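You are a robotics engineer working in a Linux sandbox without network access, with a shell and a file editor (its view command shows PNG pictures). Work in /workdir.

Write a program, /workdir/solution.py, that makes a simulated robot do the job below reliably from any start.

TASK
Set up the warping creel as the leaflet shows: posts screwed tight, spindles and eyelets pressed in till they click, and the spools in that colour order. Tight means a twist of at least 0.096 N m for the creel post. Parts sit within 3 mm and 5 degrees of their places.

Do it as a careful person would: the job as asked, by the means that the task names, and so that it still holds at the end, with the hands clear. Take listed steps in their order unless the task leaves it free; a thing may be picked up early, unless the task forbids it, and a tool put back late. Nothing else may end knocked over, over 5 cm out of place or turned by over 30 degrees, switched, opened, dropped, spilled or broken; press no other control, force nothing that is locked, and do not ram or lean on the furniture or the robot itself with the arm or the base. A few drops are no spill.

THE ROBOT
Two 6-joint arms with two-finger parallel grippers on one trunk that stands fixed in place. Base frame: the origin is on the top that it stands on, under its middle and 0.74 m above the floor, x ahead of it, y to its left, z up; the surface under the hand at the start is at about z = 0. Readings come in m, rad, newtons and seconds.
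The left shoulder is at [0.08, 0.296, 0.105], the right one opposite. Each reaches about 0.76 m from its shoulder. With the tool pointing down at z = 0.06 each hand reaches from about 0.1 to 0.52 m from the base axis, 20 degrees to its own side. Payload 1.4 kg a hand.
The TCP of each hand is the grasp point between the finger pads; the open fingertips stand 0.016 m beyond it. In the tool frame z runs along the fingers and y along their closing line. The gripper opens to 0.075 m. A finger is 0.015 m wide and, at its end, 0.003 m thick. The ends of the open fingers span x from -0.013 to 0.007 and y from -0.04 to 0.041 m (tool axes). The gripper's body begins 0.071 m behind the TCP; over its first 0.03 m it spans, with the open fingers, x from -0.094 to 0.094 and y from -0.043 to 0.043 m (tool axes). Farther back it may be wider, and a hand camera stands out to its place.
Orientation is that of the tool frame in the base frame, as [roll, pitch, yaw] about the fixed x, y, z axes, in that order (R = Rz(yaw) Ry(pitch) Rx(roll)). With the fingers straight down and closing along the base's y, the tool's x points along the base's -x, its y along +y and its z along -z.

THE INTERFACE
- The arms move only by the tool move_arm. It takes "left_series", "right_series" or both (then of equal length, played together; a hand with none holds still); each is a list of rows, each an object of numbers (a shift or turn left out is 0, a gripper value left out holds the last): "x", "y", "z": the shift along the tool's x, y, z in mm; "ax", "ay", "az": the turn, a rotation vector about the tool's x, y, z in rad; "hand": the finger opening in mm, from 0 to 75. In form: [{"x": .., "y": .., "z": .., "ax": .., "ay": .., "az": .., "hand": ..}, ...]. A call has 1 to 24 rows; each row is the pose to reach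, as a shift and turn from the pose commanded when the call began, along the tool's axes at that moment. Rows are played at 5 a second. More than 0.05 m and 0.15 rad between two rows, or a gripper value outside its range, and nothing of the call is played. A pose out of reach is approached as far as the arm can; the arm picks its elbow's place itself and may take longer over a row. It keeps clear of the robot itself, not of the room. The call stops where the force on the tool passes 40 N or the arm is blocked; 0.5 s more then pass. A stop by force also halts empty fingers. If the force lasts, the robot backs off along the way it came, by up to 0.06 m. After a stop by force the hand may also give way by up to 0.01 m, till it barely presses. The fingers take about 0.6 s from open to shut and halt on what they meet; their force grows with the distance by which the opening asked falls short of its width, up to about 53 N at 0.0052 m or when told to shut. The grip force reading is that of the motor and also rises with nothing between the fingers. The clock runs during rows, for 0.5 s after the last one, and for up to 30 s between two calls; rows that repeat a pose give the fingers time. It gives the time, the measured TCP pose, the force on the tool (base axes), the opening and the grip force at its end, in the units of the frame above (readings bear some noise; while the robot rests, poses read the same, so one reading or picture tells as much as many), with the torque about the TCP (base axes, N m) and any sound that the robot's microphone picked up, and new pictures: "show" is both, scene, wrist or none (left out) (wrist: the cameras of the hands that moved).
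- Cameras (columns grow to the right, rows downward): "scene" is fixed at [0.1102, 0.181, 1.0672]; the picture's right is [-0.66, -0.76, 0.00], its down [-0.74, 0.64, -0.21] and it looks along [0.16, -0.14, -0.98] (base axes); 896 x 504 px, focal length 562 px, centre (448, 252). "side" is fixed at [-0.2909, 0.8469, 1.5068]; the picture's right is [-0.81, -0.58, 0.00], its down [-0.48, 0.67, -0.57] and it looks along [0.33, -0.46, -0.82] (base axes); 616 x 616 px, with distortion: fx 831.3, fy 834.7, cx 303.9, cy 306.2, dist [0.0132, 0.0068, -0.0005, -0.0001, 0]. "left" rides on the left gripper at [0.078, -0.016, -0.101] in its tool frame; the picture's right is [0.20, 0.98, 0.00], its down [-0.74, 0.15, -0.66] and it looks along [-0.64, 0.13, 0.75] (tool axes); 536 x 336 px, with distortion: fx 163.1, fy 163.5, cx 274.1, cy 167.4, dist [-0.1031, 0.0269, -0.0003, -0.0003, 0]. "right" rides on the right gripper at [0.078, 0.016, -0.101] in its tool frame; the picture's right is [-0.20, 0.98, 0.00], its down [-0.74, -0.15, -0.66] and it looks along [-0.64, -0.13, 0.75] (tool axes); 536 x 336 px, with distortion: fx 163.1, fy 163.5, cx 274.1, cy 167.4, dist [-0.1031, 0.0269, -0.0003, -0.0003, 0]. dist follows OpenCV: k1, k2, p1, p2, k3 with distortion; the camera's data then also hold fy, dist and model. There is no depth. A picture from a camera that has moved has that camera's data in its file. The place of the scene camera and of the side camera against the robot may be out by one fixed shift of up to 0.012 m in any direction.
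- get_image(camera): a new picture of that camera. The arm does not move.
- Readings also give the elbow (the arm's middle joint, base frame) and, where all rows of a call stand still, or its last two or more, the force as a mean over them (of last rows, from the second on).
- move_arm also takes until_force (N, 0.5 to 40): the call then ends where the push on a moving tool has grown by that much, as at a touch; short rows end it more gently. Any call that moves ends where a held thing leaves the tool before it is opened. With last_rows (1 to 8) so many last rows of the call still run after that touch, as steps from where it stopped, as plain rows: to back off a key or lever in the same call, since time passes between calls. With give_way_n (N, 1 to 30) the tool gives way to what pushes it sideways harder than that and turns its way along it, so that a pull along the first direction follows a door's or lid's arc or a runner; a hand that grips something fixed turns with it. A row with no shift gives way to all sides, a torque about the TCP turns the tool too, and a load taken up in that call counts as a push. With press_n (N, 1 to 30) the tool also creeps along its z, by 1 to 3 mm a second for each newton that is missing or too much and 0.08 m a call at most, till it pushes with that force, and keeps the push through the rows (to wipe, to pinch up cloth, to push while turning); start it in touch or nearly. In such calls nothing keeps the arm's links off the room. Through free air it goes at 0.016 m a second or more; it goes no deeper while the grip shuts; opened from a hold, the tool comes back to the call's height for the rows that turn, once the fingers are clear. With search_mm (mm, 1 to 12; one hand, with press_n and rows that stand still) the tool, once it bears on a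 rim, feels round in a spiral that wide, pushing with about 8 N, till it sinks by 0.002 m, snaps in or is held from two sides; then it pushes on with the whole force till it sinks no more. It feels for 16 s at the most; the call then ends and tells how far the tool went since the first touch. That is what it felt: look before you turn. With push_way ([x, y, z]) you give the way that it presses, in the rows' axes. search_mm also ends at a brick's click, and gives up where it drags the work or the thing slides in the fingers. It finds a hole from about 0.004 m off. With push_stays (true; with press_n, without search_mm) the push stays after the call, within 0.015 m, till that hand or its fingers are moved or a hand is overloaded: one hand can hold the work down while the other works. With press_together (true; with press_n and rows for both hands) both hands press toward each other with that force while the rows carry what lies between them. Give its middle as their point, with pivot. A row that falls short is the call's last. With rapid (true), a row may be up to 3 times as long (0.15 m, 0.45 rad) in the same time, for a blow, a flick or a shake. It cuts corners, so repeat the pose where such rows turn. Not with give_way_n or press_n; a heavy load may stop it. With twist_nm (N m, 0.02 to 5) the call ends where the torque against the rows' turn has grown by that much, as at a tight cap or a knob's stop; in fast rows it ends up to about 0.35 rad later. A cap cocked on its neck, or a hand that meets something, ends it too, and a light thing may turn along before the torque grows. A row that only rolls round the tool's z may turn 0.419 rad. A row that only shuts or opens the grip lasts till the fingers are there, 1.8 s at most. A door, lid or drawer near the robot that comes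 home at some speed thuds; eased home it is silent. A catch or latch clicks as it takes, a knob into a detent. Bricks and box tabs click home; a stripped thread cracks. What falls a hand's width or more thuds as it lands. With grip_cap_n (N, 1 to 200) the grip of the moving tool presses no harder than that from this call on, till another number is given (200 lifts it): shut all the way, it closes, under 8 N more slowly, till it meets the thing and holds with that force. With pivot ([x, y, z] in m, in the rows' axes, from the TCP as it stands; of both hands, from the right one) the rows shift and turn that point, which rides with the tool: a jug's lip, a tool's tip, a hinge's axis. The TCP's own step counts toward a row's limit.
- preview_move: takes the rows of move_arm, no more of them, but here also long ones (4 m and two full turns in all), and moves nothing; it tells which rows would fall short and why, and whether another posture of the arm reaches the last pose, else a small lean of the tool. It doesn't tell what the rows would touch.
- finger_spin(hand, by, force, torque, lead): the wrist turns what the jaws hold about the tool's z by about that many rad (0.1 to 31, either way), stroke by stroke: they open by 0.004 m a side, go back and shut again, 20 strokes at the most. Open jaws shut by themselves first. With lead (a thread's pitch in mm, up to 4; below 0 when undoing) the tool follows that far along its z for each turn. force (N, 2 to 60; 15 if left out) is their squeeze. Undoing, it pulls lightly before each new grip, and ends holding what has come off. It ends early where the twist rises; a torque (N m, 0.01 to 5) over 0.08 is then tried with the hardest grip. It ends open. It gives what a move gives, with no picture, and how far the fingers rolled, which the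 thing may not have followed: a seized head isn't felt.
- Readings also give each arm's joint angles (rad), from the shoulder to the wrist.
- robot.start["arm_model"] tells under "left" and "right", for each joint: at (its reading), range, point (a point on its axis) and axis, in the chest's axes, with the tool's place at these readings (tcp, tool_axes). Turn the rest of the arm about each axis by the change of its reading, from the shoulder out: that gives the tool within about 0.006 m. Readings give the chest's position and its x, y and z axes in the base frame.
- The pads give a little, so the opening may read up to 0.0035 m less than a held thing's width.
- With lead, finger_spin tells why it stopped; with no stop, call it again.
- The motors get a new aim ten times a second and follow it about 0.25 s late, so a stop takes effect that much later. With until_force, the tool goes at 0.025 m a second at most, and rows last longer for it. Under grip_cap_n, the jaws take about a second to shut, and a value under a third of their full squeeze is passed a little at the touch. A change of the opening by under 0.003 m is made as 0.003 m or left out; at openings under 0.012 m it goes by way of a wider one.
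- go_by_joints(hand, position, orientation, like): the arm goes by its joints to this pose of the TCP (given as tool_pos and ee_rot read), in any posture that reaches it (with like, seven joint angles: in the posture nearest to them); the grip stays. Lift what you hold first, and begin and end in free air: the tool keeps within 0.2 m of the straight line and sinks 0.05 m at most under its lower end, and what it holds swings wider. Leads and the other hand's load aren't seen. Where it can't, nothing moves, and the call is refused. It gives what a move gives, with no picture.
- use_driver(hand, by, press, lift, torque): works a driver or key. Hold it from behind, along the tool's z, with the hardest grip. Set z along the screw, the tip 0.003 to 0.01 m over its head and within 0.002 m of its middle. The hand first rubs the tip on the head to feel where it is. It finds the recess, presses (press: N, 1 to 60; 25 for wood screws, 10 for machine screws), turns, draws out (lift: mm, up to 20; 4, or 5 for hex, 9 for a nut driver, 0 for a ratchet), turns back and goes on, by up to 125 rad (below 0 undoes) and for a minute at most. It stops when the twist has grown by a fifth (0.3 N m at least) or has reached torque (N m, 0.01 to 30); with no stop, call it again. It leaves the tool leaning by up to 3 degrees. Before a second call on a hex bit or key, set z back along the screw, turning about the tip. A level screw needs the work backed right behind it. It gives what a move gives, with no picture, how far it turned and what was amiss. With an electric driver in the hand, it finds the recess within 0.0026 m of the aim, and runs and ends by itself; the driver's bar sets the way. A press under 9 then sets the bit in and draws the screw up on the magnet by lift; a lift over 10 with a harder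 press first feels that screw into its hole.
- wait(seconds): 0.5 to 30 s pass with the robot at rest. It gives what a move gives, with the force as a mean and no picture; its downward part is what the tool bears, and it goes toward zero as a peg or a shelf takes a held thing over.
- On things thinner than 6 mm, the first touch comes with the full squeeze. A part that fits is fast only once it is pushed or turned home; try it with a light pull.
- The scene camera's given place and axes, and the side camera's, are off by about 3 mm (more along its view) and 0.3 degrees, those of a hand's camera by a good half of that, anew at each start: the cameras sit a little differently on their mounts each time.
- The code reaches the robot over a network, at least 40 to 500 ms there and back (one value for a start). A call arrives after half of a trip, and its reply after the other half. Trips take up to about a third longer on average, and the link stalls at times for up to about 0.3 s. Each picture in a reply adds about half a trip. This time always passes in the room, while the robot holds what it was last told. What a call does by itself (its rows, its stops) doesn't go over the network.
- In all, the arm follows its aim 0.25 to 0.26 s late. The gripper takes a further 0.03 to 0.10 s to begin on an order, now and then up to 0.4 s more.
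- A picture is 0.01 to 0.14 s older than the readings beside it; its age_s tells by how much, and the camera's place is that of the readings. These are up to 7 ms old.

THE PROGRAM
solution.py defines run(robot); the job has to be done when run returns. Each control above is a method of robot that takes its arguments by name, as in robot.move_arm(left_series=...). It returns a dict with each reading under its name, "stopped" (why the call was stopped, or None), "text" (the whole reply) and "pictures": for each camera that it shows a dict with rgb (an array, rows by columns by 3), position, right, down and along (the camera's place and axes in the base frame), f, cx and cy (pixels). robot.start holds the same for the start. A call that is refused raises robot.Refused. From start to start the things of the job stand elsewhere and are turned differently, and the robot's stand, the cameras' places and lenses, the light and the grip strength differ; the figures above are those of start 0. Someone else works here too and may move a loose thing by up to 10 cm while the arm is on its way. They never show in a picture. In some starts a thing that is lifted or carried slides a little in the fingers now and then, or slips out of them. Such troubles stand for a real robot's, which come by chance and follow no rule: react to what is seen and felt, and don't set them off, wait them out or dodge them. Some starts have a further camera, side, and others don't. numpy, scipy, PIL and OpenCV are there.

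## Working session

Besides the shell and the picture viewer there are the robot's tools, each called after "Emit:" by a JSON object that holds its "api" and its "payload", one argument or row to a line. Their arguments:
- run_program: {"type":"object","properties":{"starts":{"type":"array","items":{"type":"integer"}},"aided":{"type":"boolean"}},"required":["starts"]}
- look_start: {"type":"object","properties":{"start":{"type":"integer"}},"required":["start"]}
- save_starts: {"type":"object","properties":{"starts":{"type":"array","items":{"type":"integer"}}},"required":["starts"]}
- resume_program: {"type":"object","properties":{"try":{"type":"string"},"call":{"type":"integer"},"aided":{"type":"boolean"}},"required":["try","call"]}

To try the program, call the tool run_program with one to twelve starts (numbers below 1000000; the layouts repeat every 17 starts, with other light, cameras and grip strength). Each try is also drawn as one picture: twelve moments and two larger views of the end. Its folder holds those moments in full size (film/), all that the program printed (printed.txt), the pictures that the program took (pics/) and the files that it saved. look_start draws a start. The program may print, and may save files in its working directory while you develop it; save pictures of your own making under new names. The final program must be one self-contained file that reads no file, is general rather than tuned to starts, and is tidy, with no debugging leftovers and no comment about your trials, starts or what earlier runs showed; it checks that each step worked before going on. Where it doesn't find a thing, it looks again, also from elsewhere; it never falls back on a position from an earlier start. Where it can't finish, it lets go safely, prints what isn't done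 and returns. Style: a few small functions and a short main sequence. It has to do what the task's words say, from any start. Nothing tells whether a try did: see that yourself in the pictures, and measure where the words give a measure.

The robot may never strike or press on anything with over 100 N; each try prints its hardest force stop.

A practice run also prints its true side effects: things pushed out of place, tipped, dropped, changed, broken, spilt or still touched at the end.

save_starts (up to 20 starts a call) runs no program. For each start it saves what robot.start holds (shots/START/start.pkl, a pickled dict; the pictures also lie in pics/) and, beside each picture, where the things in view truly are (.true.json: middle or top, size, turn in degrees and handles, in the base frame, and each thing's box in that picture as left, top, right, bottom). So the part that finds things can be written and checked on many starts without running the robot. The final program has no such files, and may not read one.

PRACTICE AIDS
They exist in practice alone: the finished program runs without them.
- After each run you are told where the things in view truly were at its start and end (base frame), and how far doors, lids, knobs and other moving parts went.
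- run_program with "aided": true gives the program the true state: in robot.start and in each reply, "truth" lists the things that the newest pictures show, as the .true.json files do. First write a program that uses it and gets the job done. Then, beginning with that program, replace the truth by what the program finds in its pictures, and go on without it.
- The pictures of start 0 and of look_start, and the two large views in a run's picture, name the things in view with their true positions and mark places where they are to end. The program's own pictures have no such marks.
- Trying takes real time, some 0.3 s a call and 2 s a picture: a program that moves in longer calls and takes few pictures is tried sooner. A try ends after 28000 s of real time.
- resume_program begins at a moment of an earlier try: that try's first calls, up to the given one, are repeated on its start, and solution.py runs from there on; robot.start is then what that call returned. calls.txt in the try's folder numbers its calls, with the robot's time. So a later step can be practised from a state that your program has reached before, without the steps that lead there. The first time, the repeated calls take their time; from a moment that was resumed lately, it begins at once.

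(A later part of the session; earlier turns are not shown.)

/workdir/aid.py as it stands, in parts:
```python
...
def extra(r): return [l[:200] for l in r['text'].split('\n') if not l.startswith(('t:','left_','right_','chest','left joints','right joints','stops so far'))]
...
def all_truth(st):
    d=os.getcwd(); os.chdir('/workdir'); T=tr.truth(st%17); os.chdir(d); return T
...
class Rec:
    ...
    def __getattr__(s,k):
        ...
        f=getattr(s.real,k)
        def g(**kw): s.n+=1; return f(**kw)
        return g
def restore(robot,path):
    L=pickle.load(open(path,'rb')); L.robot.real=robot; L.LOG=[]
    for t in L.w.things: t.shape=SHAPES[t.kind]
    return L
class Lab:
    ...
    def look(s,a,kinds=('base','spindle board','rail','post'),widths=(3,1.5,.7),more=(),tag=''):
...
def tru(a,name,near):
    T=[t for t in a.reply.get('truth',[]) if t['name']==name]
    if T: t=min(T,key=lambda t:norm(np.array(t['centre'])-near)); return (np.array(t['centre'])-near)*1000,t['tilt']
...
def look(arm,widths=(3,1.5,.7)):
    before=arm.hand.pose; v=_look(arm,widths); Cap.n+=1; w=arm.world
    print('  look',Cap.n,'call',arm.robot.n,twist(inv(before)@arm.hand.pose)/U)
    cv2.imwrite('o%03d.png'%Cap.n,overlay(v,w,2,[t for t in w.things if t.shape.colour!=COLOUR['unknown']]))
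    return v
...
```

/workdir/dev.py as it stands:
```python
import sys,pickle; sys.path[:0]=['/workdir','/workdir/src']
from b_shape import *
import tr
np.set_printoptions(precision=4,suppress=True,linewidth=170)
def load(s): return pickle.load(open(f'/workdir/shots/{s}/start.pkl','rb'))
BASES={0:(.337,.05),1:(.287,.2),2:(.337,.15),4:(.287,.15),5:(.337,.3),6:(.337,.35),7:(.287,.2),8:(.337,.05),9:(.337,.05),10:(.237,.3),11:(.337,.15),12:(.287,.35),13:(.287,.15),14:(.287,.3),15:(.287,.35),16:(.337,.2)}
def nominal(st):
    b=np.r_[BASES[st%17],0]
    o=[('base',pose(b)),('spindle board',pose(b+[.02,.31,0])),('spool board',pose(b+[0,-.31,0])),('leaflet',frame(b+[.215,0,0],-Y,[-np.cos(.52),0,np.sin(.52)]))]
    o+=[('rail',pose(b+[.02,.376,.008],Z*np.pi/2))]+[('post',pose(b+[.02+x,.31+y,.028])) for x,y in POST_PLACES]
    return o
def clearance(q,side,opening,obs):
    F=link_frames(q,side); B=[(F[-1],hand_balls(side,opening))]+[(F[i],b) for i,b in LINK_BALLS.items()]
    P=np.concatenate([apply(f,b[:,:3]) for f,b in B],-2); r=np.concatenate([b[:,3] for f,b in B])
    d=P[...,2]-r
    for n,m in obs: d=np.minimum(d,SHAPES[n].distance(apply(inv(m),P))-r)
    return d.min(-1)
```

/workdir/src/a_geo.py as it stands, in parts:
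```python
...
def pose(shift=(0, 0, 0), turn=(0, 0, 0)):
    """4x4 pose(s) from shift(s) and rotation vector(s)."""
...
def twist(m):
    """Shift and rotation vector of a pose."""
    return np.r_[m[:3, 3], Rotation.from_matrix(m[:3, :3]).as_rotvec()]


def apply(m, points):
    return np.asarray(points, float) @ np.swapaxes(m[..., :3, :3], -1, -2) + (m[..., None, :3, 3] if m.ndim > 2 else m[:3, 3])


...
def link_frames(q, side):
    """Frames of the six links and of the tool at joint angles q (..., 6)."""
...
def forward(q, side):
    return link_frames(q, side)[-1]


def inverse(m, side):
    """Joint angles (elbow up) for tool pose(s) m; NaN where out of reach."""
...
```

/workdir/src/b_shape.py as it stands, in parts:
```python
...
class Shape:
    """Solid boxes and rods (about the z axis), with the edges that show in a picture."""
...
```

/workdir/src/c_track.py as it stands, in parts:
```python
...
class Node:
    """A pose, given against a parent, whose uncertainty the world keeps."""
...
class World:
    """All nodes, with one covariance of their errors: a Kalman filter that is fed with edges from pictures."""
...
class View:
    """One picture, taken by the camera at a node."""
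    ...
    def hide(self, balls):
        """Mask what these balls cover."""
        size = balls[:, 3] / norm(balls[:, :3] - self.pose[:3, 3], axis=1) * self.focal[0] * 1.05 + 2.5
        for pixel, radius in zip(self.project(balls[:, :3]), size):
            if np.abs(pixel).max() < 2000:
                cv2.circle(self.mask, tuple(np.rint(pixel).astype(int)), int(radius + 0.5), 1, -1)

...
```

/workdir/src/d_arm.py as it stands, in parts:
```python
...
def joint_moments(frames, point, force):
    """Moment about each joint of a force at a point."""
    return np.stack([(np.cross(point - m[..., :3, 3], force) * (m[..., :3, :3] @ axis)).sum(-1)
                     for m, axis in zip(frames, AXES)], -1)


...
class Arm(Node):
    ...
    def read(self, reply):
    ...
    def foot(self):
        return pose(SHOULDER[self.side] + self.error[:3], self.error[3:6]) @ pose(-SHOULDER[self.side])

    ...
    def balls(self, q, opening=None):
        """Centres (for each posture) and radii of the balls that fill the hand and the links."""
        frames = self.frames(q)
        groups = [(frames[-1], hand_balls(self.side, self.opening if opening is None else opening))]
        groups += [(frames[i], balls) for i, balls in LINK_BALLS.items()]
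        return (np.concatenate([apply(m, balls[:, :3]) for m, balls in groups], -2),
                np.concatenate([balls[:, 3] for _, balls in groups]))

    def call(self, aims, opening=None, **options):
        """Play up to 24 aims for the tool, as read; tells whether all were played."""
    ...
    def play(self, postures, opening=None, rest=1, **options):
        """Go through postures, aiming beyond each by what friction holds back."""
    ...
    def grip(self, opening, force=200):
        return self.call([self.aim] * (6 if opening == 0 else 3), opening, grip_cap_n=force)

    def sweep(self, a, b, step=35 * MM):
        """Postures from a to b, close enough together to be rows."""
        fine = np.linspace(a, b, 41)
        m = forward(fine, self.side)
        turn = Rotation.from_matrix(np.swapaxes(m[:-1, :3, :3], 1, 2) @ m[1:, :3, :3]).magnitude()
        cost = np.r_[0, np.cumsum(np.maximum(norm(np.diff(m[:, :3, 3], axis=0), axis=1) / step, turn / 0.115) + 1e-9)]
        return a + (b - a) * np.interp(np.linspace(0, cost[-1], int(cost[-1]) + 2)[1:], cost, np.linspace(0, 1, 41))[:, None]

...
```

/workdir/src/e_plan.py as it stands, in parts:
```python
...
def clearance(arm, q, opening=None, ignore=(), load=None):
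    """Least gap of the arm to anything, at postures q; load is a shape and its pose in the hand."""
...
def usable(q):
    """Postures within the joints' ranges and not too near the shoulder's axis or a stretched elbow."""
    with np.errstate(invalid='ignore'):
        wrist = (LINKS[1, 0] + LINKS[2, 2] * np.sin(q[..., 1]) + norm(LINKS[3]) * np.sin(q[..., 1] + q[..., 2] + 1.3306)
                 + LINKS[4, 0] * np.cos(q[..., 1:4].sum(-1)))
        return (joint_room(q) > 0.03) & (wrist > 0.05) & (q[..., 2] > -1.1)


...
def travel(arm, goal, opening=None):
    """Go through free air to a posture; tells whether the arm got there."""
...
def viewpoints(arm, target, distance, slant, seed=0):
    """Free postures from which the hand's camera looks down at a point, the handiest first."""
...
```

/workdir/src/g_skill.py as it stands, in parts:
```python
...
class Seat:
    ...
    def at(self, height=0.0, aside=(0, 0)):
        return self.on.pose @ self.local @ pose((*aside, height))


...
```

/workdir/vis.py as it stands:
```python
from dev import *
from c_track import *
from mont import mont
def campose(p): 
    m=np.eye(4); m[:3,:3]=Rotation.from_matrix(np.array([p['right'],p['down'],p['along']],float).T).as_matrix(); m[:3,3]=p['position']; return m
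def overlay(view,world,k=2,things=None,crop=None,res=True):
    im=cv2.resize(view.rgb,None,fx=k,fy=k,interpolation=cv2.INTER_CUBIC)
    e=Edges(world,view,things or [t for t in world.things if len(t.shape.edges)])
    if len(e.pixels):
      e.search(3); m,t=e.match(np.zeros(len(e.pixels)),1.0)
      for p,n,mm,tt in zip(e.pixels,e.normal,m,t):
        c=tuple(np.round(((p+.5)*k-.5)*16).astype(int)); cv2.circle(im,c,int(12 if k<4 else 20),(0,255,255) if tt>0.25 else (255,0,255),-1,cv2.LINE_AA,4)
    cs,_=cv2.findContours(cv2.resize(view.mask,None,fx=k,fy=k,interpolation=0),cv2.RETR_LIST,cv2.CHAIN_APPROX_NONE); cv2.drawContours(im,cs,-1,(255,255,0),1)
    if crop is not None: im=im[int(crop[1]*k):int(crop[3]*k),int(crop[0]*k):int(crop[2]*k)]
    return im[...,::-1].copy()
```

```bash
cd /workdir && python3 - <<'E'
import re
s=open('aid.py').read()
s=s.replace("        def g(**kw): s.n+=1; return f(**kw)\n","""        def g(**kw):
            s.n+=1; r=f(**kw); e=[l for l in extra(r) if l.strip()] if k!='get_image' else []
            if e: print('   [call %d]'%s.n,e,flush=True)
            return r
""")
open('aid.py','w').write(s)
E
cat > solution.py <<'E'
import sys; sys.path[:0]=['/workdir']
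from aid import *
def run(robot):
    L=restore(robot,'/workdir/runs/013_start13/in.pkl'); a=L.arms['left']; sp=L.sp; seat=L.seat; c=L.b+[0,.033,.073]
    print(robot.start['text'][-600:])
    q0=a.q.copy(); J=joint_moments(link_frames(q0,a.side),apply(inv(a.foot()),seat.at()[:3,3]),-Z)
    for F in (3,6,9,12,16,20,24,28,32,36,15,0):
        q=q0+J*F*(1/STIFFNESS+np.abs(a.error[12:18]))
        a.call([forward(q,a.side)]*2)
        print(F,'F',a.force,'T',a.reply['left_wrist_torque'],'dq',(a.q-q0)/DEG,'rel',twist(inv(seat.at())@sp.pose)[:3]/MM,tru(a,'creel spindle',c),flush=True)
    look(a); print(twist(inv(seat.at())@sp.pose)/U)
    for F in (-3,-6,-9,-12,0):
        q=q0+J*F*(1/STIFFNESS+np.abs(a.error[12:18]))
        a.call([forward(q,a.side)]*2)
        print(F,'F',a.force,'T',a.reply['left_wrist_torque'],'dq',(a.q-q0)/DEG,'rel',twist(inv(seat.at())@sp.pose)[:3]/MM,tru(a,'creel spindle',c),flush=True)
E
tail -8 runs/013_start13/calls.txt
```

```text
17 33.6 s get_image
18 39.7 s move_arm
19 39.9 s get_image
20 41.6 s move_arm
21 41.7 s get_image
22 43.6 s move_arm
23 45.3 s move_arm
24 45.5 s get_image
```

Emit:
{"api": "resume_program", "payload": {
  "try": "013_start13",
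  "call": 24,
  "aided": true
}}

```text
start 13: the program ran to its end; ended at 66 s after 18 calls; force stops 0; side effects: cr spindle is still touched; picture: runs/014_start13/film.png
truly, at the start (base frame, m): warp spool middle [0.362, -0.205, 0.044], turned -90.0 degrees; warp spool middle [0.279, -0.129, 0.044], turned 2.0 degrees; warp spool middle [0.359, -0.079, 0.044], turned 109.0 degrees; warp spool middle [0.267, -0.205, 0.044], turned -90.0 degrees; guide rail middle [0.307, 0.526, 0.018], turned 0.0 degrees; creel spindle middle [0.415, 0.451, 0.019], turned -50.0 degrees; creel spindle middle [0.373, 0.324, 0.011], turned -108.0 degrees; creel spindle middle [0.268, 0.33, 0.011], turned -104.0 degrees; creel spindle middle [0.262, 0.46, 0.067], turned -90.0 degrees; creel post middle [0.352, 0.39, 0.104], turned -90.0 degrees; creel post middle [0.352, 0.46, 0.104], turned -90.0 degrees; guide eyelet middle [0.184, -0.038, 0.009], turned -132.0 degrees; guide eyelet middle [0.247, -0.241, 0.017], turned 49.0 degrees; guide eyelet middle [0.208, -0.015, 0.009], turned -16.0 degrees; guide eyelet middle [0.339, -0.253, 0.017], turned 88.0 degrees; spindle board middle [0.307, 0.46, 0.014], turned -90.0 degrees
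truly, at the end (base frame, m): warp spool middle [0.362, -0.205, 0.044], turned -90.0 degrees; warp spool middle [0.279, -0.129, 0.044], turned 2.0 degrees; warp spool middle [0.359, -0.079, 0.044], turned 109.0 degrees; warp spool middle [0.267, -0.205, 0.044], turned -90.0 degrees; guide rail middle [0.307, 0.526, 0.018], turned 0.0 degrees; creel spindle middle [0.415, 0.451, 0.019], turned -50.0 degrees; creel spindle middle [0.373, 0.325, 0.011], turned -107.0 degrees; creel spindle middle [0.268, 0.332, 0.011], turned -104.0 degrees; creel spindle middle [0.29, 0.186, 0.08], turned -161.0 degrees; creel post middle [0.352, 0.39, 0.104], turned -90.0 degrees; creel post middle [0.352, 0.46, 0.104], turned -90.0 degrees; guide eyelet middle [0.184, -0.038, 0.009], turned -132.0 degrees; guide eyelet middle [0.247, -0.241, 0.017], turned 49.0 degrees; guide eyelet middle [0.208, -0.015, 0.009], turned -16.0 degrees; guide eyelet middle [0.339, -0.253, 0.017], turned 88.0 degrees; creel base middle [0.291, 0.155, 0.024], turned -90.0 degrees
taken
3 F [-1.2  0.6  2.8] T [0.01, -0.01, -0.01] dq [-0.12 -0.02 -0.02 -0.02 -0.16 -0.11] rel [0.71 0.29 0.73] (array([0., 0., 0.]), 1)
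6 F [0.4 0.4 6.4] T [0.03, 0.11, -0.02] dq [-0.11  0.04 -0.01 -0.08 -0.15  0.01] rel [0.42 0.48 0.58] (array([0., 0., 0.]), 1)
9 F [0.2 0.8 8. ] T [0.08, 0.12, -0.03] dq [-0.14  0.08  0.02 -0.12 -0.21 -0.02] rel [0.01 0.47 0.62] (array([0., 0., 0.]), 1)
12 F [ 0.7 -0.9 12.8] T [0.1, 0.21, -0.01] dq [-0.1  -0.02  0.18 -0.29 -0.26 -0.09] rel [-0.31  0.58  0.5 ] (array([0., 0., 0.]), 1)
16 F [-1.3  0.5 14.8] T [0.11, 0.24, 0.0] dq [-0.01  0.11  0.16 -0.31 -0.21 -0.01] rel [-0.86  0.38  0.56] (array([0., 0., 0.]), 1)
   [call 30] ['heard: snap']
20 F [-3.9  1.7 16.1] T [-0.11, -0.01, 0.04] dq [-0.1   0.17  0.49 -0.65 -0.32 -0.1 ] rel [-1.59  0.46 -0.81] (array([ 0.,  0., -1.]), 0)
24 F [-0.7 -0.7 21.8] T [0.09, 0.21, 0.02] dq [-0.09  0.19  0.55 -0.72 -0.31  0.03] rel [-2.2   0.32 -0.66] (array([ 0.,  0., -1.]), 0)
28 F [-0.9 -0.2 24.1] T [0.15, 0.26, 0.02] dq [-0.03  0.26  0.61 -0.8  -0.41 -0.02] rel [-2.54  0.62 -0.82] (array([ 0.,  0., -1.]), 0)
32 F [-1.1  0.1 28.4] T [0.08, 0.35, 0.01] dq [-0.11  0.39  1.04 -0.93 -0.39 -0.  ] rel [-5.19  1.14 -2.66] (array([ 0.,  0., -1.]), 0)
36 F [-0.5  0.4 25.4] T [-0.22, 0.36, 0.06] dq [-0.19  1.73  2.06 -3.09 -0.56 -0.09] rel [ -2.18  -0.24 -13.27] (array([ 0.,  0., -1.]), 0)
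15 F [-0.3 -1.4  6.3] T [-0.31, 0.06, 0.02] dq [-0.14  1.46  1.81 -2.71 -0.5  -0.04] rel [  1.13   0.72 -13.41] (array([ 0.,  0., -1.]), 0)
0 F [-1.9  0.6 -7.7] T [-0.21, -0.19, -0.03] dq [-0.11  1.39  1.35 -1.92 -0.12 -0.02] rel [  1.33   0.42 -11.48] (array([0., 0., 0.]), 0)
  look 1 call 37 [0.12 0.06 1.35 0.11 0.08 0.03]
[   1.07    0.36  -12.83   -0.29    0.69 -160.39]
-3 F [ 1.1  0.6 -9. ] T [-0.05, -0.16, -0.04] dq [-0.16  1.28  1.21 -1.67 -0.12 -0.06] rel [  1.01   0.27 -12.02] (array([0., 0., 0.]), 0)
-6 F [  1.1   0.  -10.2] T [0.08, -0.13, 0.04] dq [ 0.05  1.2   0.81 -0.76 -0.35  0.02] rel [-0.16  2.6  -9.78] (array([-1.,  1.,  3.]), 1)
-9 F [  0.9   0.7 -10.8] T [0.02, -0.16, -0.01] dq [-0.12  1.14  0.3   0.53 -0.39 -0.05] rel [-3.25  4.23 -6.78] (array([-4.,  2.,  5.]), 2)
-12 F [-0.4 -1.  -9.9] T [0.16, -0.08, 0.01] dq [-0.06  0.31 -0.03  1.32 -0.31  0.02] rel [-4.11  4.85 -1.89] (array([-5.,  3., 10.]), 2)
0 F [ 0.3  0.2 -3.8] T [-0.02, 0.02, 0.07] dq [ 0.01  0.73  0.3  -1.   -1.38  0.03] rel [ 5.08  4.29 -5.34] (array([3., 3., 7.]), 2)
```

```bash
cd /workdir
cat dev.py vis.py mont.py dims.py t1.py tr.py; ls v runs
```

```text
import sys,pickle; sys.path[:0]=['/workdir','/workdir/src']
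from b_shape import *
import tr
np.set_printoptions(precision=4,suppress=True,linewidth=170)
def load(s): return pickle.load(open(f'/workdir/shots/{s}/start.pkl','rb'))
BASES={0:(.337,.05),1:(.287,.2),2:(.337,.15),4:(.287,.15),5:(.337,.3),6:(.337,.35),7:(.287,.2),8:(.337,.05),9:(.337,.05),10:(.237,.3),11:(.337,.15),12:(.287,.35),13:(.287,.15),14:(.287,.3),15:(.287,.35),16:(.337,.2)}
def nominal(st):
    b=np.r_[BASES[st%17],0]
    o=[('base',pose(b)),('spindle board',pose(b+[.02,.31,0])),('spool board',pose(b+[0,-.31,0])),('leaflet',frame(b+[.215,0,0],-Y,[-np.cos(.52),0,np.sin(.52)]))]
    o+=[('rail',pose(b+[.02,.376,.008],Z*np.pi/2))]+[('post',pose(b+[.02+x,.31+y,.028])) for x,y in POST_PLACES]
    return o
def clearance(q,side,opening,obs):
    F=link_frames(q,side); B=[(F[-1],hand_balls(side,opening))]+[(F[i],b) for i,b in LINK_BALLS.items()]
    P=np.concatenate([apply(f,b[:,:3]) for f,b in B],-2); r=np.concatenate([b[:,3] for f,b in B])
    d=P[...,2]-r
    for n,m in obs: d=np.minimum(d,SHAPES[n].distance(apply(inv(m),P))-r)
    return d.min(-1)
from dev import *
from c_track import *
from mont import mont
def campose(p): 
    m=np.eye(4); m[:3,:3]=Rotation.from_matrix(np.array([p['right'],p['down'],p['along']],float).T).as_matrix(); m[:3,3]=p['position']; return m
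def overlay(view,world,k=2,things=None,crop=None,res=True):
    im=cv2.resize(view.rgb,None,fx=k,fy=k,interpolation=cv2.INTER_CUBIC)
    e=Edges(world,view,things or [t for t in world.things if len(t.shape.edges)])
    if len(e.pixels):
      e.search(3); m,t=e.match(np.zeros(len(e.pixels)),1.0)
      for p,n,mm,tt in zip(e.pixels,e.normal,m,t):
        c=tuple(np.round(((p+.5)*k-.5)*16).astype(int)); cv2.circle(im,c,int(12 if k<4 else 20),(0,255,255) if tt>0.25 else (255,0,255),-1,cv2.LINE_AA,4)
    cs,_=cv2.findContours(cv2.resize(view.mask,None,fx=k,fy=k,interpolation=0),cv2.RETR_LIST,cv2.CHAIN_APPROX_NONE); cv2.drawContours(im,cs,-1,(255,255,0),1)
    if crop is not None: im=im[int(crop[1]*k):int(crop[3]*k),int(crop[0]*k):int(crop[2]*k)]
    return im[...,::-1].copy()
import sys, cv2, numpy as np
def mont(files, cols, out, scale=1.0, labels=None):
    ims=[cv2.imread(f) if isinstance(f,str) else f for f in files]
    ims=[cv2.resize(i,None,fx=scale,fy=scale,interpolation=cv2.INTER_AREA if scale<1 else cv2.INTER_CUBIC) for i in ims]
    h=max(i.shape[0] for i in ims); w=max(i.shape[1] for i in ims)
    rows=(len(ims)+cols-1)//cols
    M=np.zeros((rows*h,cols*w,3),np.uint8)
    for k,i in enumerate(ims):
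        r,c=divmod(k,cols); M[r*h:r*h+i.shape[0],c*w:c*w+i.shape[1]]=i
        lab=labels[k] if labels else (files[k][-30:] if isinstance(files[k],str) else str(k))
        cv2.putText(M,lab,(c*w+4,r*h+14),cv2.FONT_HERSHEY_SIMPLEX,0.45,(0,255,255),1)
    cv2.imwrite(out,M)
if __name__=='__main__':
    mont(sys.argv[4:],int(sys.argv[2]),sys.argv[1],float(sys.argv[3]))
from aid import *
from collections import defaultdict
def trust(w,v,th,reach=3):
    E=Edges(w,v,th)
    if not len(E.pixels): return 0,0
    E.search(reach); m,t=E.match(np.zeros(len(E.pixels)),1.); return (t*E.share).sum(),E.share.sum()
def replay(st,run,n):
    L=pickle.load(open(f'runs/{run}/log.pkl','rb'))[:n]
    class R: start=dev.load(st)
    lab=Lab(R,st); w=lab.w; a=lab.arms['left']; V=[]
    for i,e in enumerate(L):
        if 'left_tool_pos' in e['r']: a.read(e['r'])
        if 'left' not in e['r']['pictures']: continue
        v=View(e['r']['pictures']['left'],a.camera); v.hide(np.c_[a.balls(a.q)])
        w.cov=w.fit(v,[t for t in w.things if t.kind in('base','spindle board','spool board','rail','post')],(10,6,3,1.5,1,.7) if len(V)<3 else (3,1.5,.7)); V.append(v)
    T=[t for t in all_truth(st) if t['name'] in KIND and t['name']!='creel base']; nodes=w.things[7:]
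    for t,n in zip(T,nodes):
        if n.kind in('spindle','eyelet') and t['tilt']>10:
            sc=[]
            for f in(1,-1): n.local=true_pose(t,f)[1]; sc.append(sum(trust(w,v,[n])[0] for v in V[2::2]))
            n.local=true_pose(t,1 if sc[0]>sc[1] else -1)[1]
        if n.kind=='white':
            sc={}
            for c in('blue','white','red','yellow'): n.shape=SHAPES[c]; sc[c]=sum(trust(w,v,[n])[0] for v in V[2::2])
            n.kind=max(sc,key=sc.get); n.shape=SHAPES[n.kind]
    return w,V[2:]
def report(G):
    for k in sorted(G,key=str):
        A=np.array(G[k]); W=A[:,3]
        if W.sum()<15: continue
        H=(A[:,:2]*W[:,None]).T@A[:,:2]+np.eye(2)*.5; d=np.linalg.solve(H,(A[:,:2]*W[:,None]).T@A[:,2])
        print(k,'d',d,'sd',.5*np.sqrt(np.diag(inv(H))),'n %d trust %.2f'%(len(A),A[:,4].mean()))
def collect(G,w,v,th):
    E=Edges(w,v,th)
    if not len(E.pixels): return
    E.search(4); m,t=E.match(np.zeros(len(E.pixels)),1.5); P=E.points()
    sl=np.stack([E.offsets(P+1e-4*ax) for ax in(X,Y,Z)],1)*10
    for l,o,s,mm,tt,mk in zip(E.local,E.owner,sl,m,t,E.mark):
        n=th[o]; s=s@n.pose[:3,:3]; l=l*1000
        if norm(s)<.6: continue
        kind='spool' if n.kind in('blue','white','red','yellow') else n.kind
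        if n.shape.rods:
            r=np.hypot(*l[:2]); zs=np.array(n.shape.rods)[:,:2]*1000
            key=(kind,'r %.1f'%r,'z %.1f'%l[2] if abs(zs-l[2]).min()<1e-6 else 'side'); u=[s[:2]@l[:2]/r,s[2]]
        elif mk==COLOUR['hole']:
            c=np.array([(0,y) for y in ROW+POST_ROW]+list(SPINDLE_PLACES+EYELET_PLACES))*1000; c=c[np.argmin(norm(c-l[:2],axis=1))]
            key=(kind,'hole r %.1f'%norm(l[:2]-c)); u=[s[:2]@unit(l[:2]-c),s[2]]
        else:
            e=n.shape.edges[np.argmin(norm(n.shape.edges[:,:3]*1000-l,axis=1))]; ax=[i for i in range(3) if abs(e[3+i])<.5]
            key=(kind,*['%s %.0f'%('xyz'[i],l[i]) for i in ax]); u=s[ax]
        G[key].append([*u,mm,tt,tt])
if __name__=='__main__':
    G=defaultdict(list); S=[]
    for st,run,n in((6,'004_start6',99),(13,'004_start13',41),(2,'003_start2',99)):
        w,V=replay(st,run,n); S.append((w,V))
        for v in V: collect(G,w,v,[t for t in w.things if t.shape.colour!=COLOUR['unknown']])
    report(G)
    import types
    for w,V in S:
        for n in w.nodes:
            if isinstance(n,Arm): n.robot=None
    pickle.dump(S,open('v/replay.pkl','wb'))
import sys; sys.path[:0]=['/workdir']
from aid import *
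import a_geo
a_geo.HIGH[2]=float(sys.argv[1])
S=pickle.load(open('v/replay.pkl','rb'))
leans=np.array([l for l in range(-130,131,10) if abs(l)>=40]); print(leans)
fmt=lambda v:' '.join('%4.1f'%x if np.isfinite(x) else '   .' for x in v)
for w,V in S[:2]:
    arms=[n for n in w.nodes if isinstance(n,Arm)]; base=w.things[0]
    for n in w.things: n.shape=SHAPES[n.kind]
    turns=about_z(np.arange(0,360,10)*DEG)
    for kind,h in(('spindle',.05),('eyelet',.0065)):
        grip=GRIPS[kind]; holds=np.array([grasp_pose(h,l*DEG,.0115) for l in leans])
        for n in w.things:
            if n.kind==kind:
              for a in arms:
                v=ease(a,n.pose@turns@holds[:,None],grip.width+grip.spare,.02,[n]).max(1)
                if np.isfinite(v).any() or a.side=='left': print(kind,a.side[0],'pick',fmt(v),n.pose[:3,3])
        for y in ROW:
          for a in arms:
            goal=base.pose@pose([0,y,{'eyelet':.206,'spindle':.034}[kind]]); v=ease(a,goal@turns@holds[:,None],grip.width+grip.spare,.02,[]).max(1)
            if np.isfinite(v).any() or a.side=='left': print(kind,a.side[0],'put ',fmt(v),goal[:3,3])
import json,glob,sys
def truth(s):
    T=[]
    for f in sorted(glob.glob(f'shots/{s}/pics/*.true.json')):
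        for t in json.load(open(f))['things']:
            if not any(t['name']==u['name'] and t.get('centre')==u.get('centre') for u in T): T.append(t)
    return T
if __name__=='__main__':
  for s in sys.argv[1:]:
    print('start',s)
    for t in sorted(truth(s),key=lambda t:t['name']):
        print('  ',t['name'],t.get('centre'),t.get('size') if t['name'] not in('creel post','creel spindle','guide eyelet','warp spool','guide rail') else '',t.get('yaw'),t.get('tilt'),{k:v for k,v in t.items() if k not in('name','centre','size','yaw','tilt','box','foot_top_z')} or '')
runs:
002_start2
003_start2
004_start13
004_start6
005_start6
006_start13
007_start13
008_start13
009_start13
010_start13
011_start13
012_start13
013_start13
014_start13

v:
a.png
b.png
c.png
d.png
replay.pkl
s13.png
s6.png
study13.pkl
study6.pkl
```

```bash
cd /workdir && python3 - <<'E'
import dev,cv2,numpy as np
ims=[]
for s in (0,1,4,10,12,15):
    p=dev.load(s)['pictures']['scene']['rgb']; im=cv2.cvtColor(p,cv2.COLOR_RGB2BGR); cv2.putText(im,str(s),(10,30),0,1,(0,0,255),2); ims.append(cv2.resize(im,(896,504)))
cv2.imwrite('v/m.png',np.vstack([np.hstack(ims[i:i+2]) for i in (0,2,4)]))
E
```

```text
(no output)
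```

View /workdir/v/m.png

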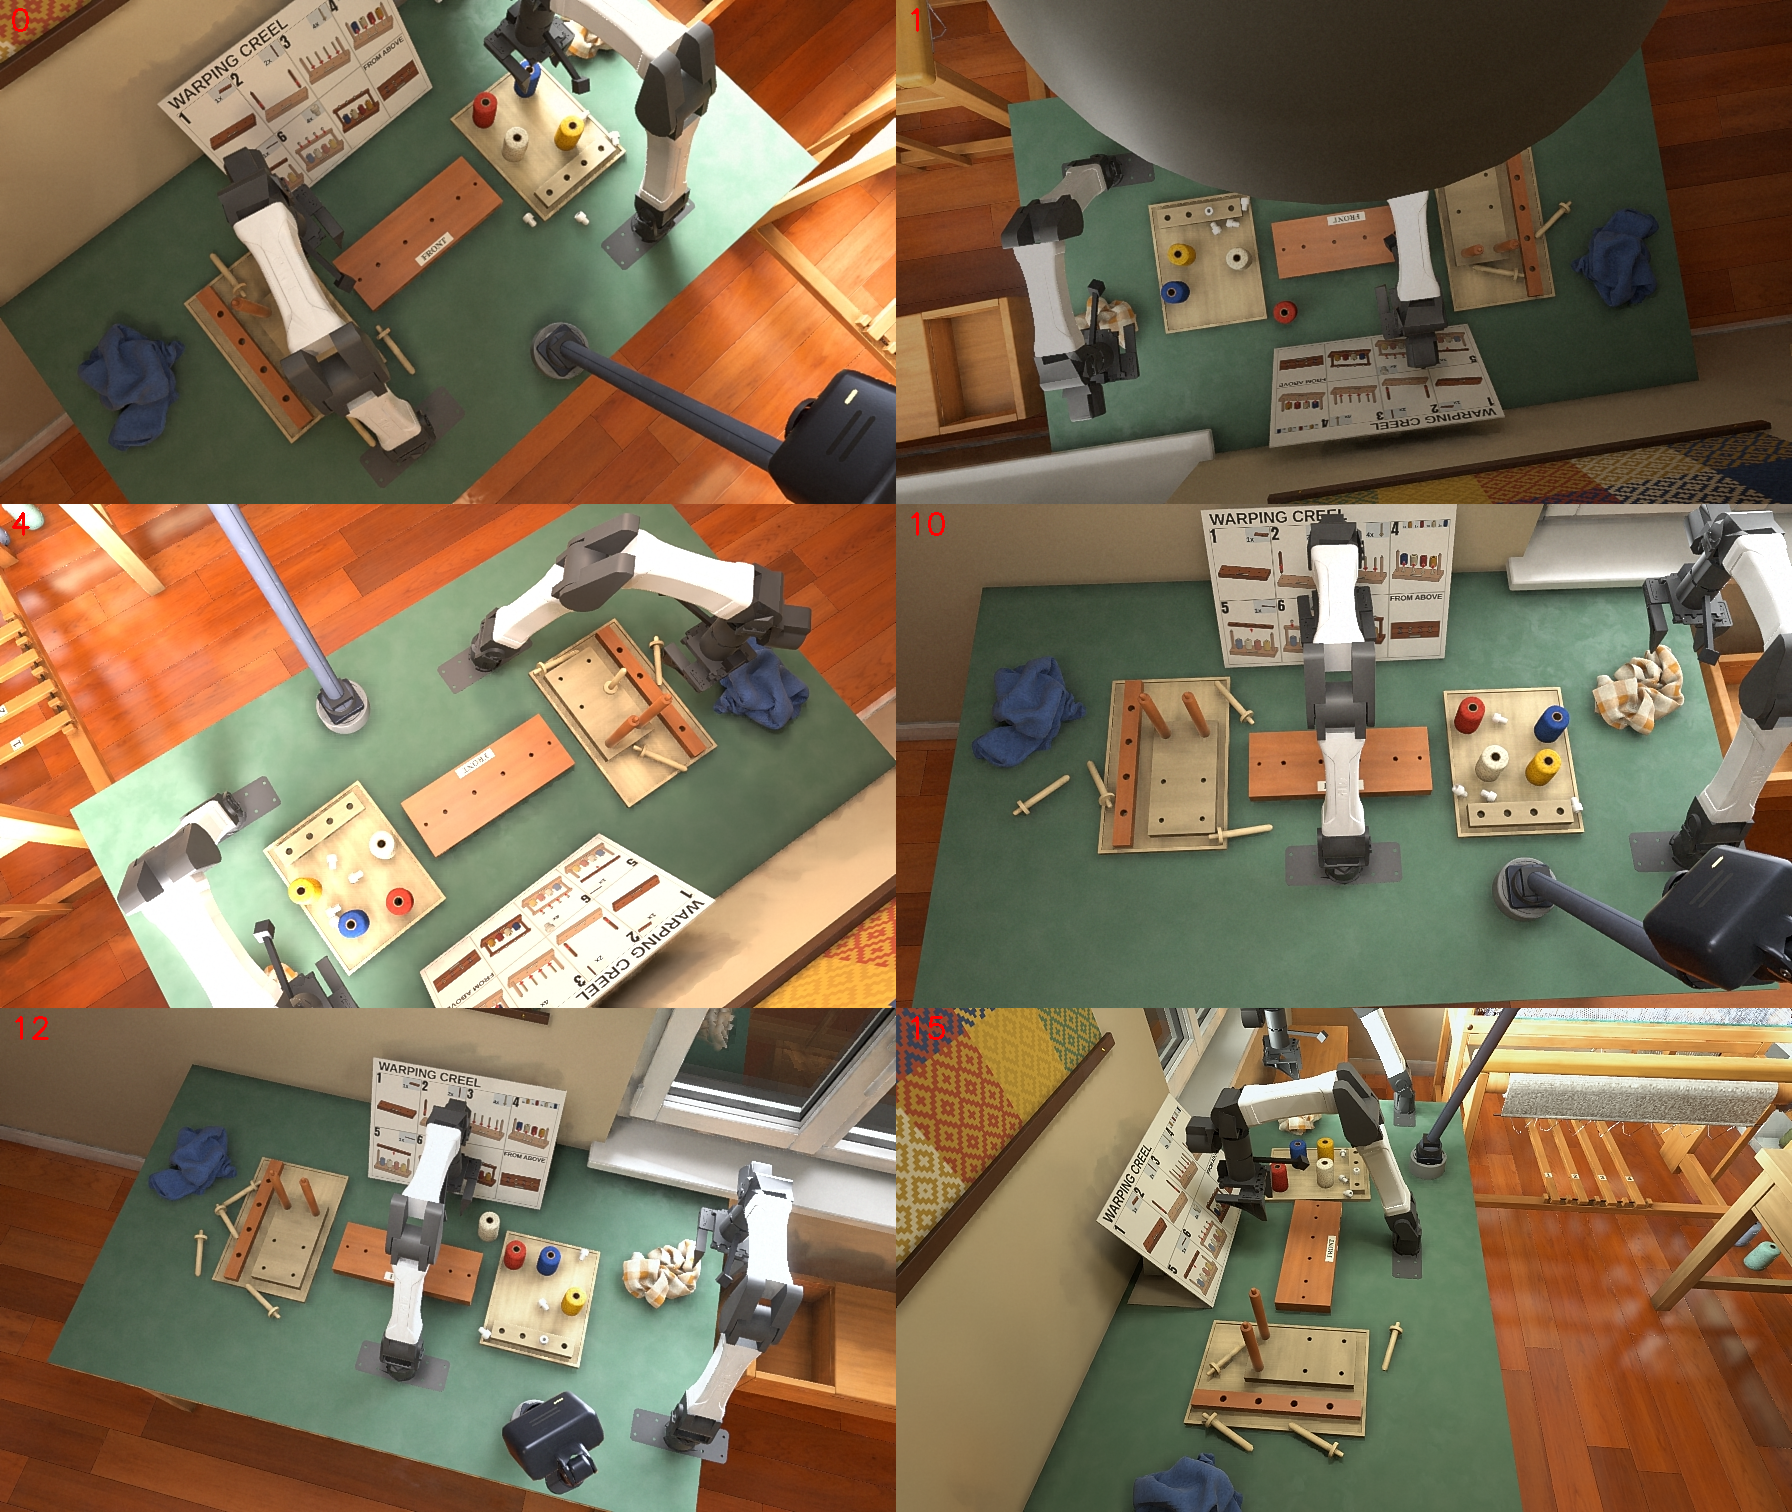

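```bash
cd /workdir && python3 - <<'E'
import sys; sys.path[:0]=['/workdir']
from aid import *
SHAPES['unseen']=Shape('unknown').box((.1,-1,0),(1,1.2,.195),seen=False).box((.5,-1,0),(1,1.2,.3),seen=False).box((.58,-1,0),(1,1.2,1),seen=False)
for s in dev.BASES:
    st=dev.load(s); print(s,np.array(st['left_tool_pos']),np.array(st['right_tool_pos']),inverse(pose(st['left_tool_pos'],Rotation.from_euler('xyz',st['left_ee_rot']).as_rotvec()),'left'), 'side' in st['pictures'])
class R: start=dev.load(0)
w=World(); arms=[Arm(w,R,k) for k in('left','right')]; Node(w,pose(),np.zeros(6),kind='unseen'); Node(w,pose(),np.zeros(6),kind='mast')
a=arms[0]
for q in([1,-.6,.5,1,0,0],[1,-.5,.2,1.2,0,0],[1,-.7,.5,1.0,0,0]):
    print(q,[m[:3,3] for m in link_frames(np.array(q),'left')[2:]],usable(np.array(q)),clearance(a,np.array([q])))
for t in([.3,.55,0],[.3,.3,0],[.3,.0,0],[.3,-.1,0]):
  for d in(.33,.38,.42):
    Q=viewpoints(a,np.array(t),d,.6); print(t,d,len(Q),Q[:1])
print(dev.load(0).keys()); print(dev.load(0)['pictures']['scene'].keys())
E
```

```text
0 [0.39 0.22 0.13] [ 0.4  -0.3   0.13] [-0.21  0.45 -0.32  1.47  0.01 -0.2 ] True
1 [0.4  0.3  0.11] [ 0.4  -0.3   0.12] [-0.01  0.44 -0.23  1.38  0.01 -0.01] True
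2 [0.23 0.5  0.11] [ 0.4  -0.3   0.12] [ 0.76  0.08  0.21  1.27 -0.01  0.76] True
4 [0.29 0.58 0.11] [ 0.4  -0.3   0.12] [ 0.79  0.45 -0.24  1.36 -0.01  0.79] True
5 [0.4  0.3  0.11] [ 0.4  -0.3   0.12] [-0.01  0.44 -0.24  1.38  0.01 -0.01] True
6 [0.4  0.29 0.11] [ 0.4  -0.3   0.12] [-0.01  0.44 -0.24  1.38  0.01 -0.01] True
7 [0.23 0.61 0.11] [ 0.4  -0.3   0.12] [ 0.96  0.39 -0.18  1.34  0.01  0.96] True
8 [0.27 0.47 0.15] [ 0.4  -0.3   0.12] [0.59 0.11 0.05 1.41 0.   0.58] True
9 [0.29 0.37 0.12] [ 0.4  -0.3   0.13] [0.27 0.06 0.2  1.32 0.01 0.26] True
10 [0.4  0.29 0.11] [ 0.4  -0.3   0.12] [-0.01  0.44 -0.24  1.38  0.01 -0.01] True
11 [0.22 0.51 0.12] [ 0.39 -0.3   0.12] [0.82 0.08 0.21 1.29 0.   0.81] True
12 [0.4  0.29 0.11] [ 0.4  -0.29  0.12] [-0.01  0.44 -0.24  1.38  0.01 -0.01] True
13 [0.3  0.56 0.1 ] [ 0.39 -0.3   0.12] [ 0.74  0.43 -0.18  1.29 -0.01  0.74] True
14 [0.4  0.3  0.11] [ 0.4  -0.3   0.12] [-0.01  0.44 -0.23  1.38  0.01 -0.01] True
15 [0.39 0.3  0.11] [ 0.4  -0.3   0.12] [-0.01  0.44 -0.23  1.4   0.01 -0.01] True
16 [0.22 0.61 0.11] [ 0.4  -0.3   0.12] [ 0.98  0.4  -0.17  1.35 -0.01  0.98] True
[1, -0.6, 0.5, 1, 0, 0] [array([-0.01,  0.19,  0.32]), array([0.12, 0.39, 0.41]), array([0.14, 0.43, 0.35]), array([0.14, 0.43, 0.35]), array([0.18, 0.49, 0.19])] True [-0.03]
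[1, -0.5, 0.2, 1.2, 0, 0] [array([0.  , 0.21, 0.34]), array([0.12, 0.39, 0.47]), array([0.14, 0.43, 0.41]), array([0.14, 0.43, 0.41]), array([0.18, 0.49, 0.25])] True [-0.02]
[1, -0.7, 0.5, 1.0, 0, 0] [array([-0.02,  0.17,  0.31]), array([0.1 , 0.37, 0.41]), array([0.13, 0.41, 0.36]), array([0.13, 0.41, 0.36]), array([0.18, 0.48, 0.21])] True [-0.01]
[0.3, 0.55, 0] 0.33 0 []
[0.3, 0.55, 0] 0.38 0 []
[0.3, 0.55, 0] 0.42 0 []
[0.3, 0.3, 0] 0.33 0 []
[0.3, 0.3, 0] 0.38 0 []
[0.3, 0.3, 0] 0.42 0 []
[0.3, 0.0, 0] 0.33 0 []
[0.3, 0.0, 0] 0.38 0 []
[0.3, 0.0, 0] 0.42 0 []
[0.3, -0.1, 0] 0.33 0 []
[0.3, -0.1, 0] 0.38 0 []
[0.3, -0.1, 0] 0.42 0 []
dict_keys(['stopped', 'text', 't', 'left_tool_pos', 'left_ee_rot', 'left_wrist_force', 'left_wrist_torque', 'left_opening', 'left_grasp_force', 'left_joint angles', 'left_elbow', 'right_tool_pos', 'right_ee_rot', 'right_wrist_force', 'right_wrist_torque', 'right_opening', 'right_grasp_force', 'right_joint angles', 'right_elbow', 'chest position', 'chest axes', 'pictures', 'arm_model'])
dict_keys(['position', 'right', 'down', 'along', 'f', 'cx', 'cy', 'age_s', 'rgb'])
```

```bash
cd /workdir && python3 - <<'E'
import sys; sys.path[:0]=['/workdir']
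from aid import *
SHAPES['unseen']=Shape('unknown').box((.2,-1,0),(1,1.2,.195),seen=False).box((.5,-1,0),(1,1.2,.3),seen=False).box((.58,-1,0),(1,1.2,1),seen=False)
class R: start=dev.load(0)
w=World(); arms=[Arm(w,R,k) for k in('left','right')]; Node(w,pose(),np.zeros(6),kind='unseen'); Node(w,pose(),np.zeros(6),kind='mast')
a=arms[0]
for q in([1,-.5,0,1.2,0,0],[1,-.6,0,1.4,0,0],[1,-.7,.1,1.4,0,0]):
    print(q,[m[:3,3] for m in link_frames(np.array(q),'left')[2:]],usable(np.array(q)),clearance(a,np.array([q])))
for t in([.3,.55,0],[.3,.3,0],[.3,.0,0],[.3,-.1,0]):
  for d in(.33,.38,.42):
    Q=viewpoints(a,np.array(t),d,.6); print(t,d,len(Q),Q[:2].ravel())
E
```

```text
[1, -0.5, 0, 1.2, 0, 0] [array([0.  , 0.21, 0.34]), array([0.1 , 0.37, 0.51]), array([0.13, 0.41, 0.46]), array([0.13, 0.41, 0.46]), array([0.19, 0.5 , 0.32])] True [0.05]
[1, -0.6, 0, 1.4, 0, 0] [array([-0.01,  0.19,  0.32]), array([0.08, 0.33, 0.51]), array([0.11, 0.38, 0.46]), array([0.11, 0.38, 0.46]), array([0.15, 0.45, 0.31])] True [0.05]
[1, -0.7, 0.1, 1.4, 0, 0] [array([-0.02,  0.17,  0.31]), array([0.07, 0.32, 0.49]), array([0.1 , 0.36, 0.44]), array([0.1 , 0.36, 0.44]), array([0.14, 0.43, 0.29])] True [0.05]
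[0.3, 0.55, 0] 0.33 0 []
[0.3, 0.55, 0] 0.38 17 [ 0.48 -0.02 -0.01  1.45 -0.62  1.42  0.24 -0.22  0.25  1.25 -0.73  1.84]
[0.3, 0.55, 0] 0.42 42 [ 0.29 -0.06 -0.07  1.45 -0.8   1.31  0.22 -0.19  0.06  1.43 -0.74  1.81]
[0.3, 0.3, 0] 0.33 0 []
[0.3, 0.3, 0] 0.38 4 [ 0.1  -0.44  0.17  1.4   0.16 -1.78  0.49 -0.36  0.25  1.28  0.58 -1.51]
[0.3, 0.3, 0] 0.42 9 [-0.45 -0.23 -0.04  1.41 -0.08 -1.83 -0.56 -0.26 -0.    1.42 -0.19 -1.96]
[0.3, 0.0, 0] 0.33 0 []
[0.3, 0.0, 0] 0.38 14 [-0.61  0.02 -0.16  1.27  0.5  -0.89 -0.38  0.13 -0.12  1.38  0.7  -1.93]
[0.3, 0.0, 0] 0.42 43 [-0.44  0.25 -0.36  1.41  0.85 -1.59 -0.61  0.04 -0.35  1.43  0.5  -0.9 ]
[0.3, -0.1, 0] 0.33 0 []
[0.3, -0.1, 0] 0.38 3 [-0.84  0.25 -0.42  1.19  0.4  -1.13 -0.94  0.33 -0.49  1.3   0.34 -1.91]
[0.3, -0.1, 0] 0.42 38 [-0.54  0.26 -0.41  1.44  0.71 -1.25 -0.64  0.23 -0.51  1.38  0.57 -0.82]
```

```bash
cd /workdir && cat > solution.py <<'E'
import sys; sys.path[:0]=['/workdir']
from aid import *
SHAPES['unseen']=Shape('unknown').box((.2,-1,0),(1,1.2,.195),seen=False).box((.5,-1,0),(1,1.2,.3),seen=False).box((.58,-1,0),(1,1.2,1),seen=False)
def layout(start):
    T=start['truth']
    best=lambda s:sum(any(t['name']==u['name'] and 'centre' in u and norm(np.subtract(t['centre'],u['centre']))<.003 for u in all_truth(s)) for t in T if 'centre' in t)
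    return max(dev.BASES,key=best)
def run(robot):
    st=layout(robot.start); print('layout',st); EV=[]
    _read=Arm.read
    def read(s,r): EV.append(('read',s.side,s.aim,{k:v for k,v in r.items() if k not in('pictures','truth','arm_model')})); _read(s,r)
    L=Lab(robot,st); Arm.read=read; w=L.w; robot=L.robot
    def shot(a,tag,widths):
        r=robot.get_image(camera=a.side); EV.append((tag,a.side,r['pictures'][a.side],r.get('truth')))
        v=View(r['pictures'][a.side],a.camera)
        for e in L.arms.values(): v.hide(np.c_[e.balls(e.q)])
        w.cov=w.fit(v,[t for t in w.things if t.kind in('base','spindle board','spool board','rail','post')],widths)
    for a in L.arms.values():
        a.play(a.sweep(a.q,a.q-[0,.55,0,0,0,0]),rest=0)
    un=Node(w,pose(),np.zeros(6),kind='unseen')
    park=lambda a:travel(a,np.array([1 if a.side=='left' else -1,-.6,0,1.4,0,0]))
    try:
        park(L.arms['right'])
        for side,ys in(('left',(.5,.3,.05)),('right',(-.4,-.2,0))):
            a=L.arms[side]
            for i,y in enumerate(ys):
                un.local=pose(); Q=viewpoints(a,np.array([.3,y,0]),.42,.6,i); m=(Q[:,5]>0)==(i%2==0); Q=Q[m] if m.any() else Q
                if not(len(Q) and travel(a,Q[0])): print('no way',side,y); continue
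                un.local=pose(-9*Z); shot(a,'high',(10,6,3,1.5,.7))
            un.local=pose(); park(a)
        un.local=pose(-9*Z)
        r=robot.get_image(camera='scene'); EV.append(('scene','scene',r['pictures']['scene'],r.get('truth')))
        for board,ds,dist in(('spindle board',((.08,-.12),(-.08,-.12),(-.08,.14),(.08,.14)),.28),('spool board',((-.1,.07),(-.1,-.07),(.1,0)),.24)):
            c=L.T[board][0].pose[:3,3]; a=L.arms['left' if c[1]>-.05 else 'right']
            for i,d in enumerate(ds):
                for dd in(0,.04,.08):
                    Q=viewpoints(a,c+[*d,0],dist+dd,.6,i)
                    if len(Q): break
                if not(len(Q) and travel(a,Q[0])): print('no way',board,d); continue
                shot(a,'close',(3,1.5,.7))
            park(a)
    finally:
        pickle.dump(dict(st=st,start=robot.start,ev=EV),open('survey.pkl','wb'))
E
```

```text
(no output)
```

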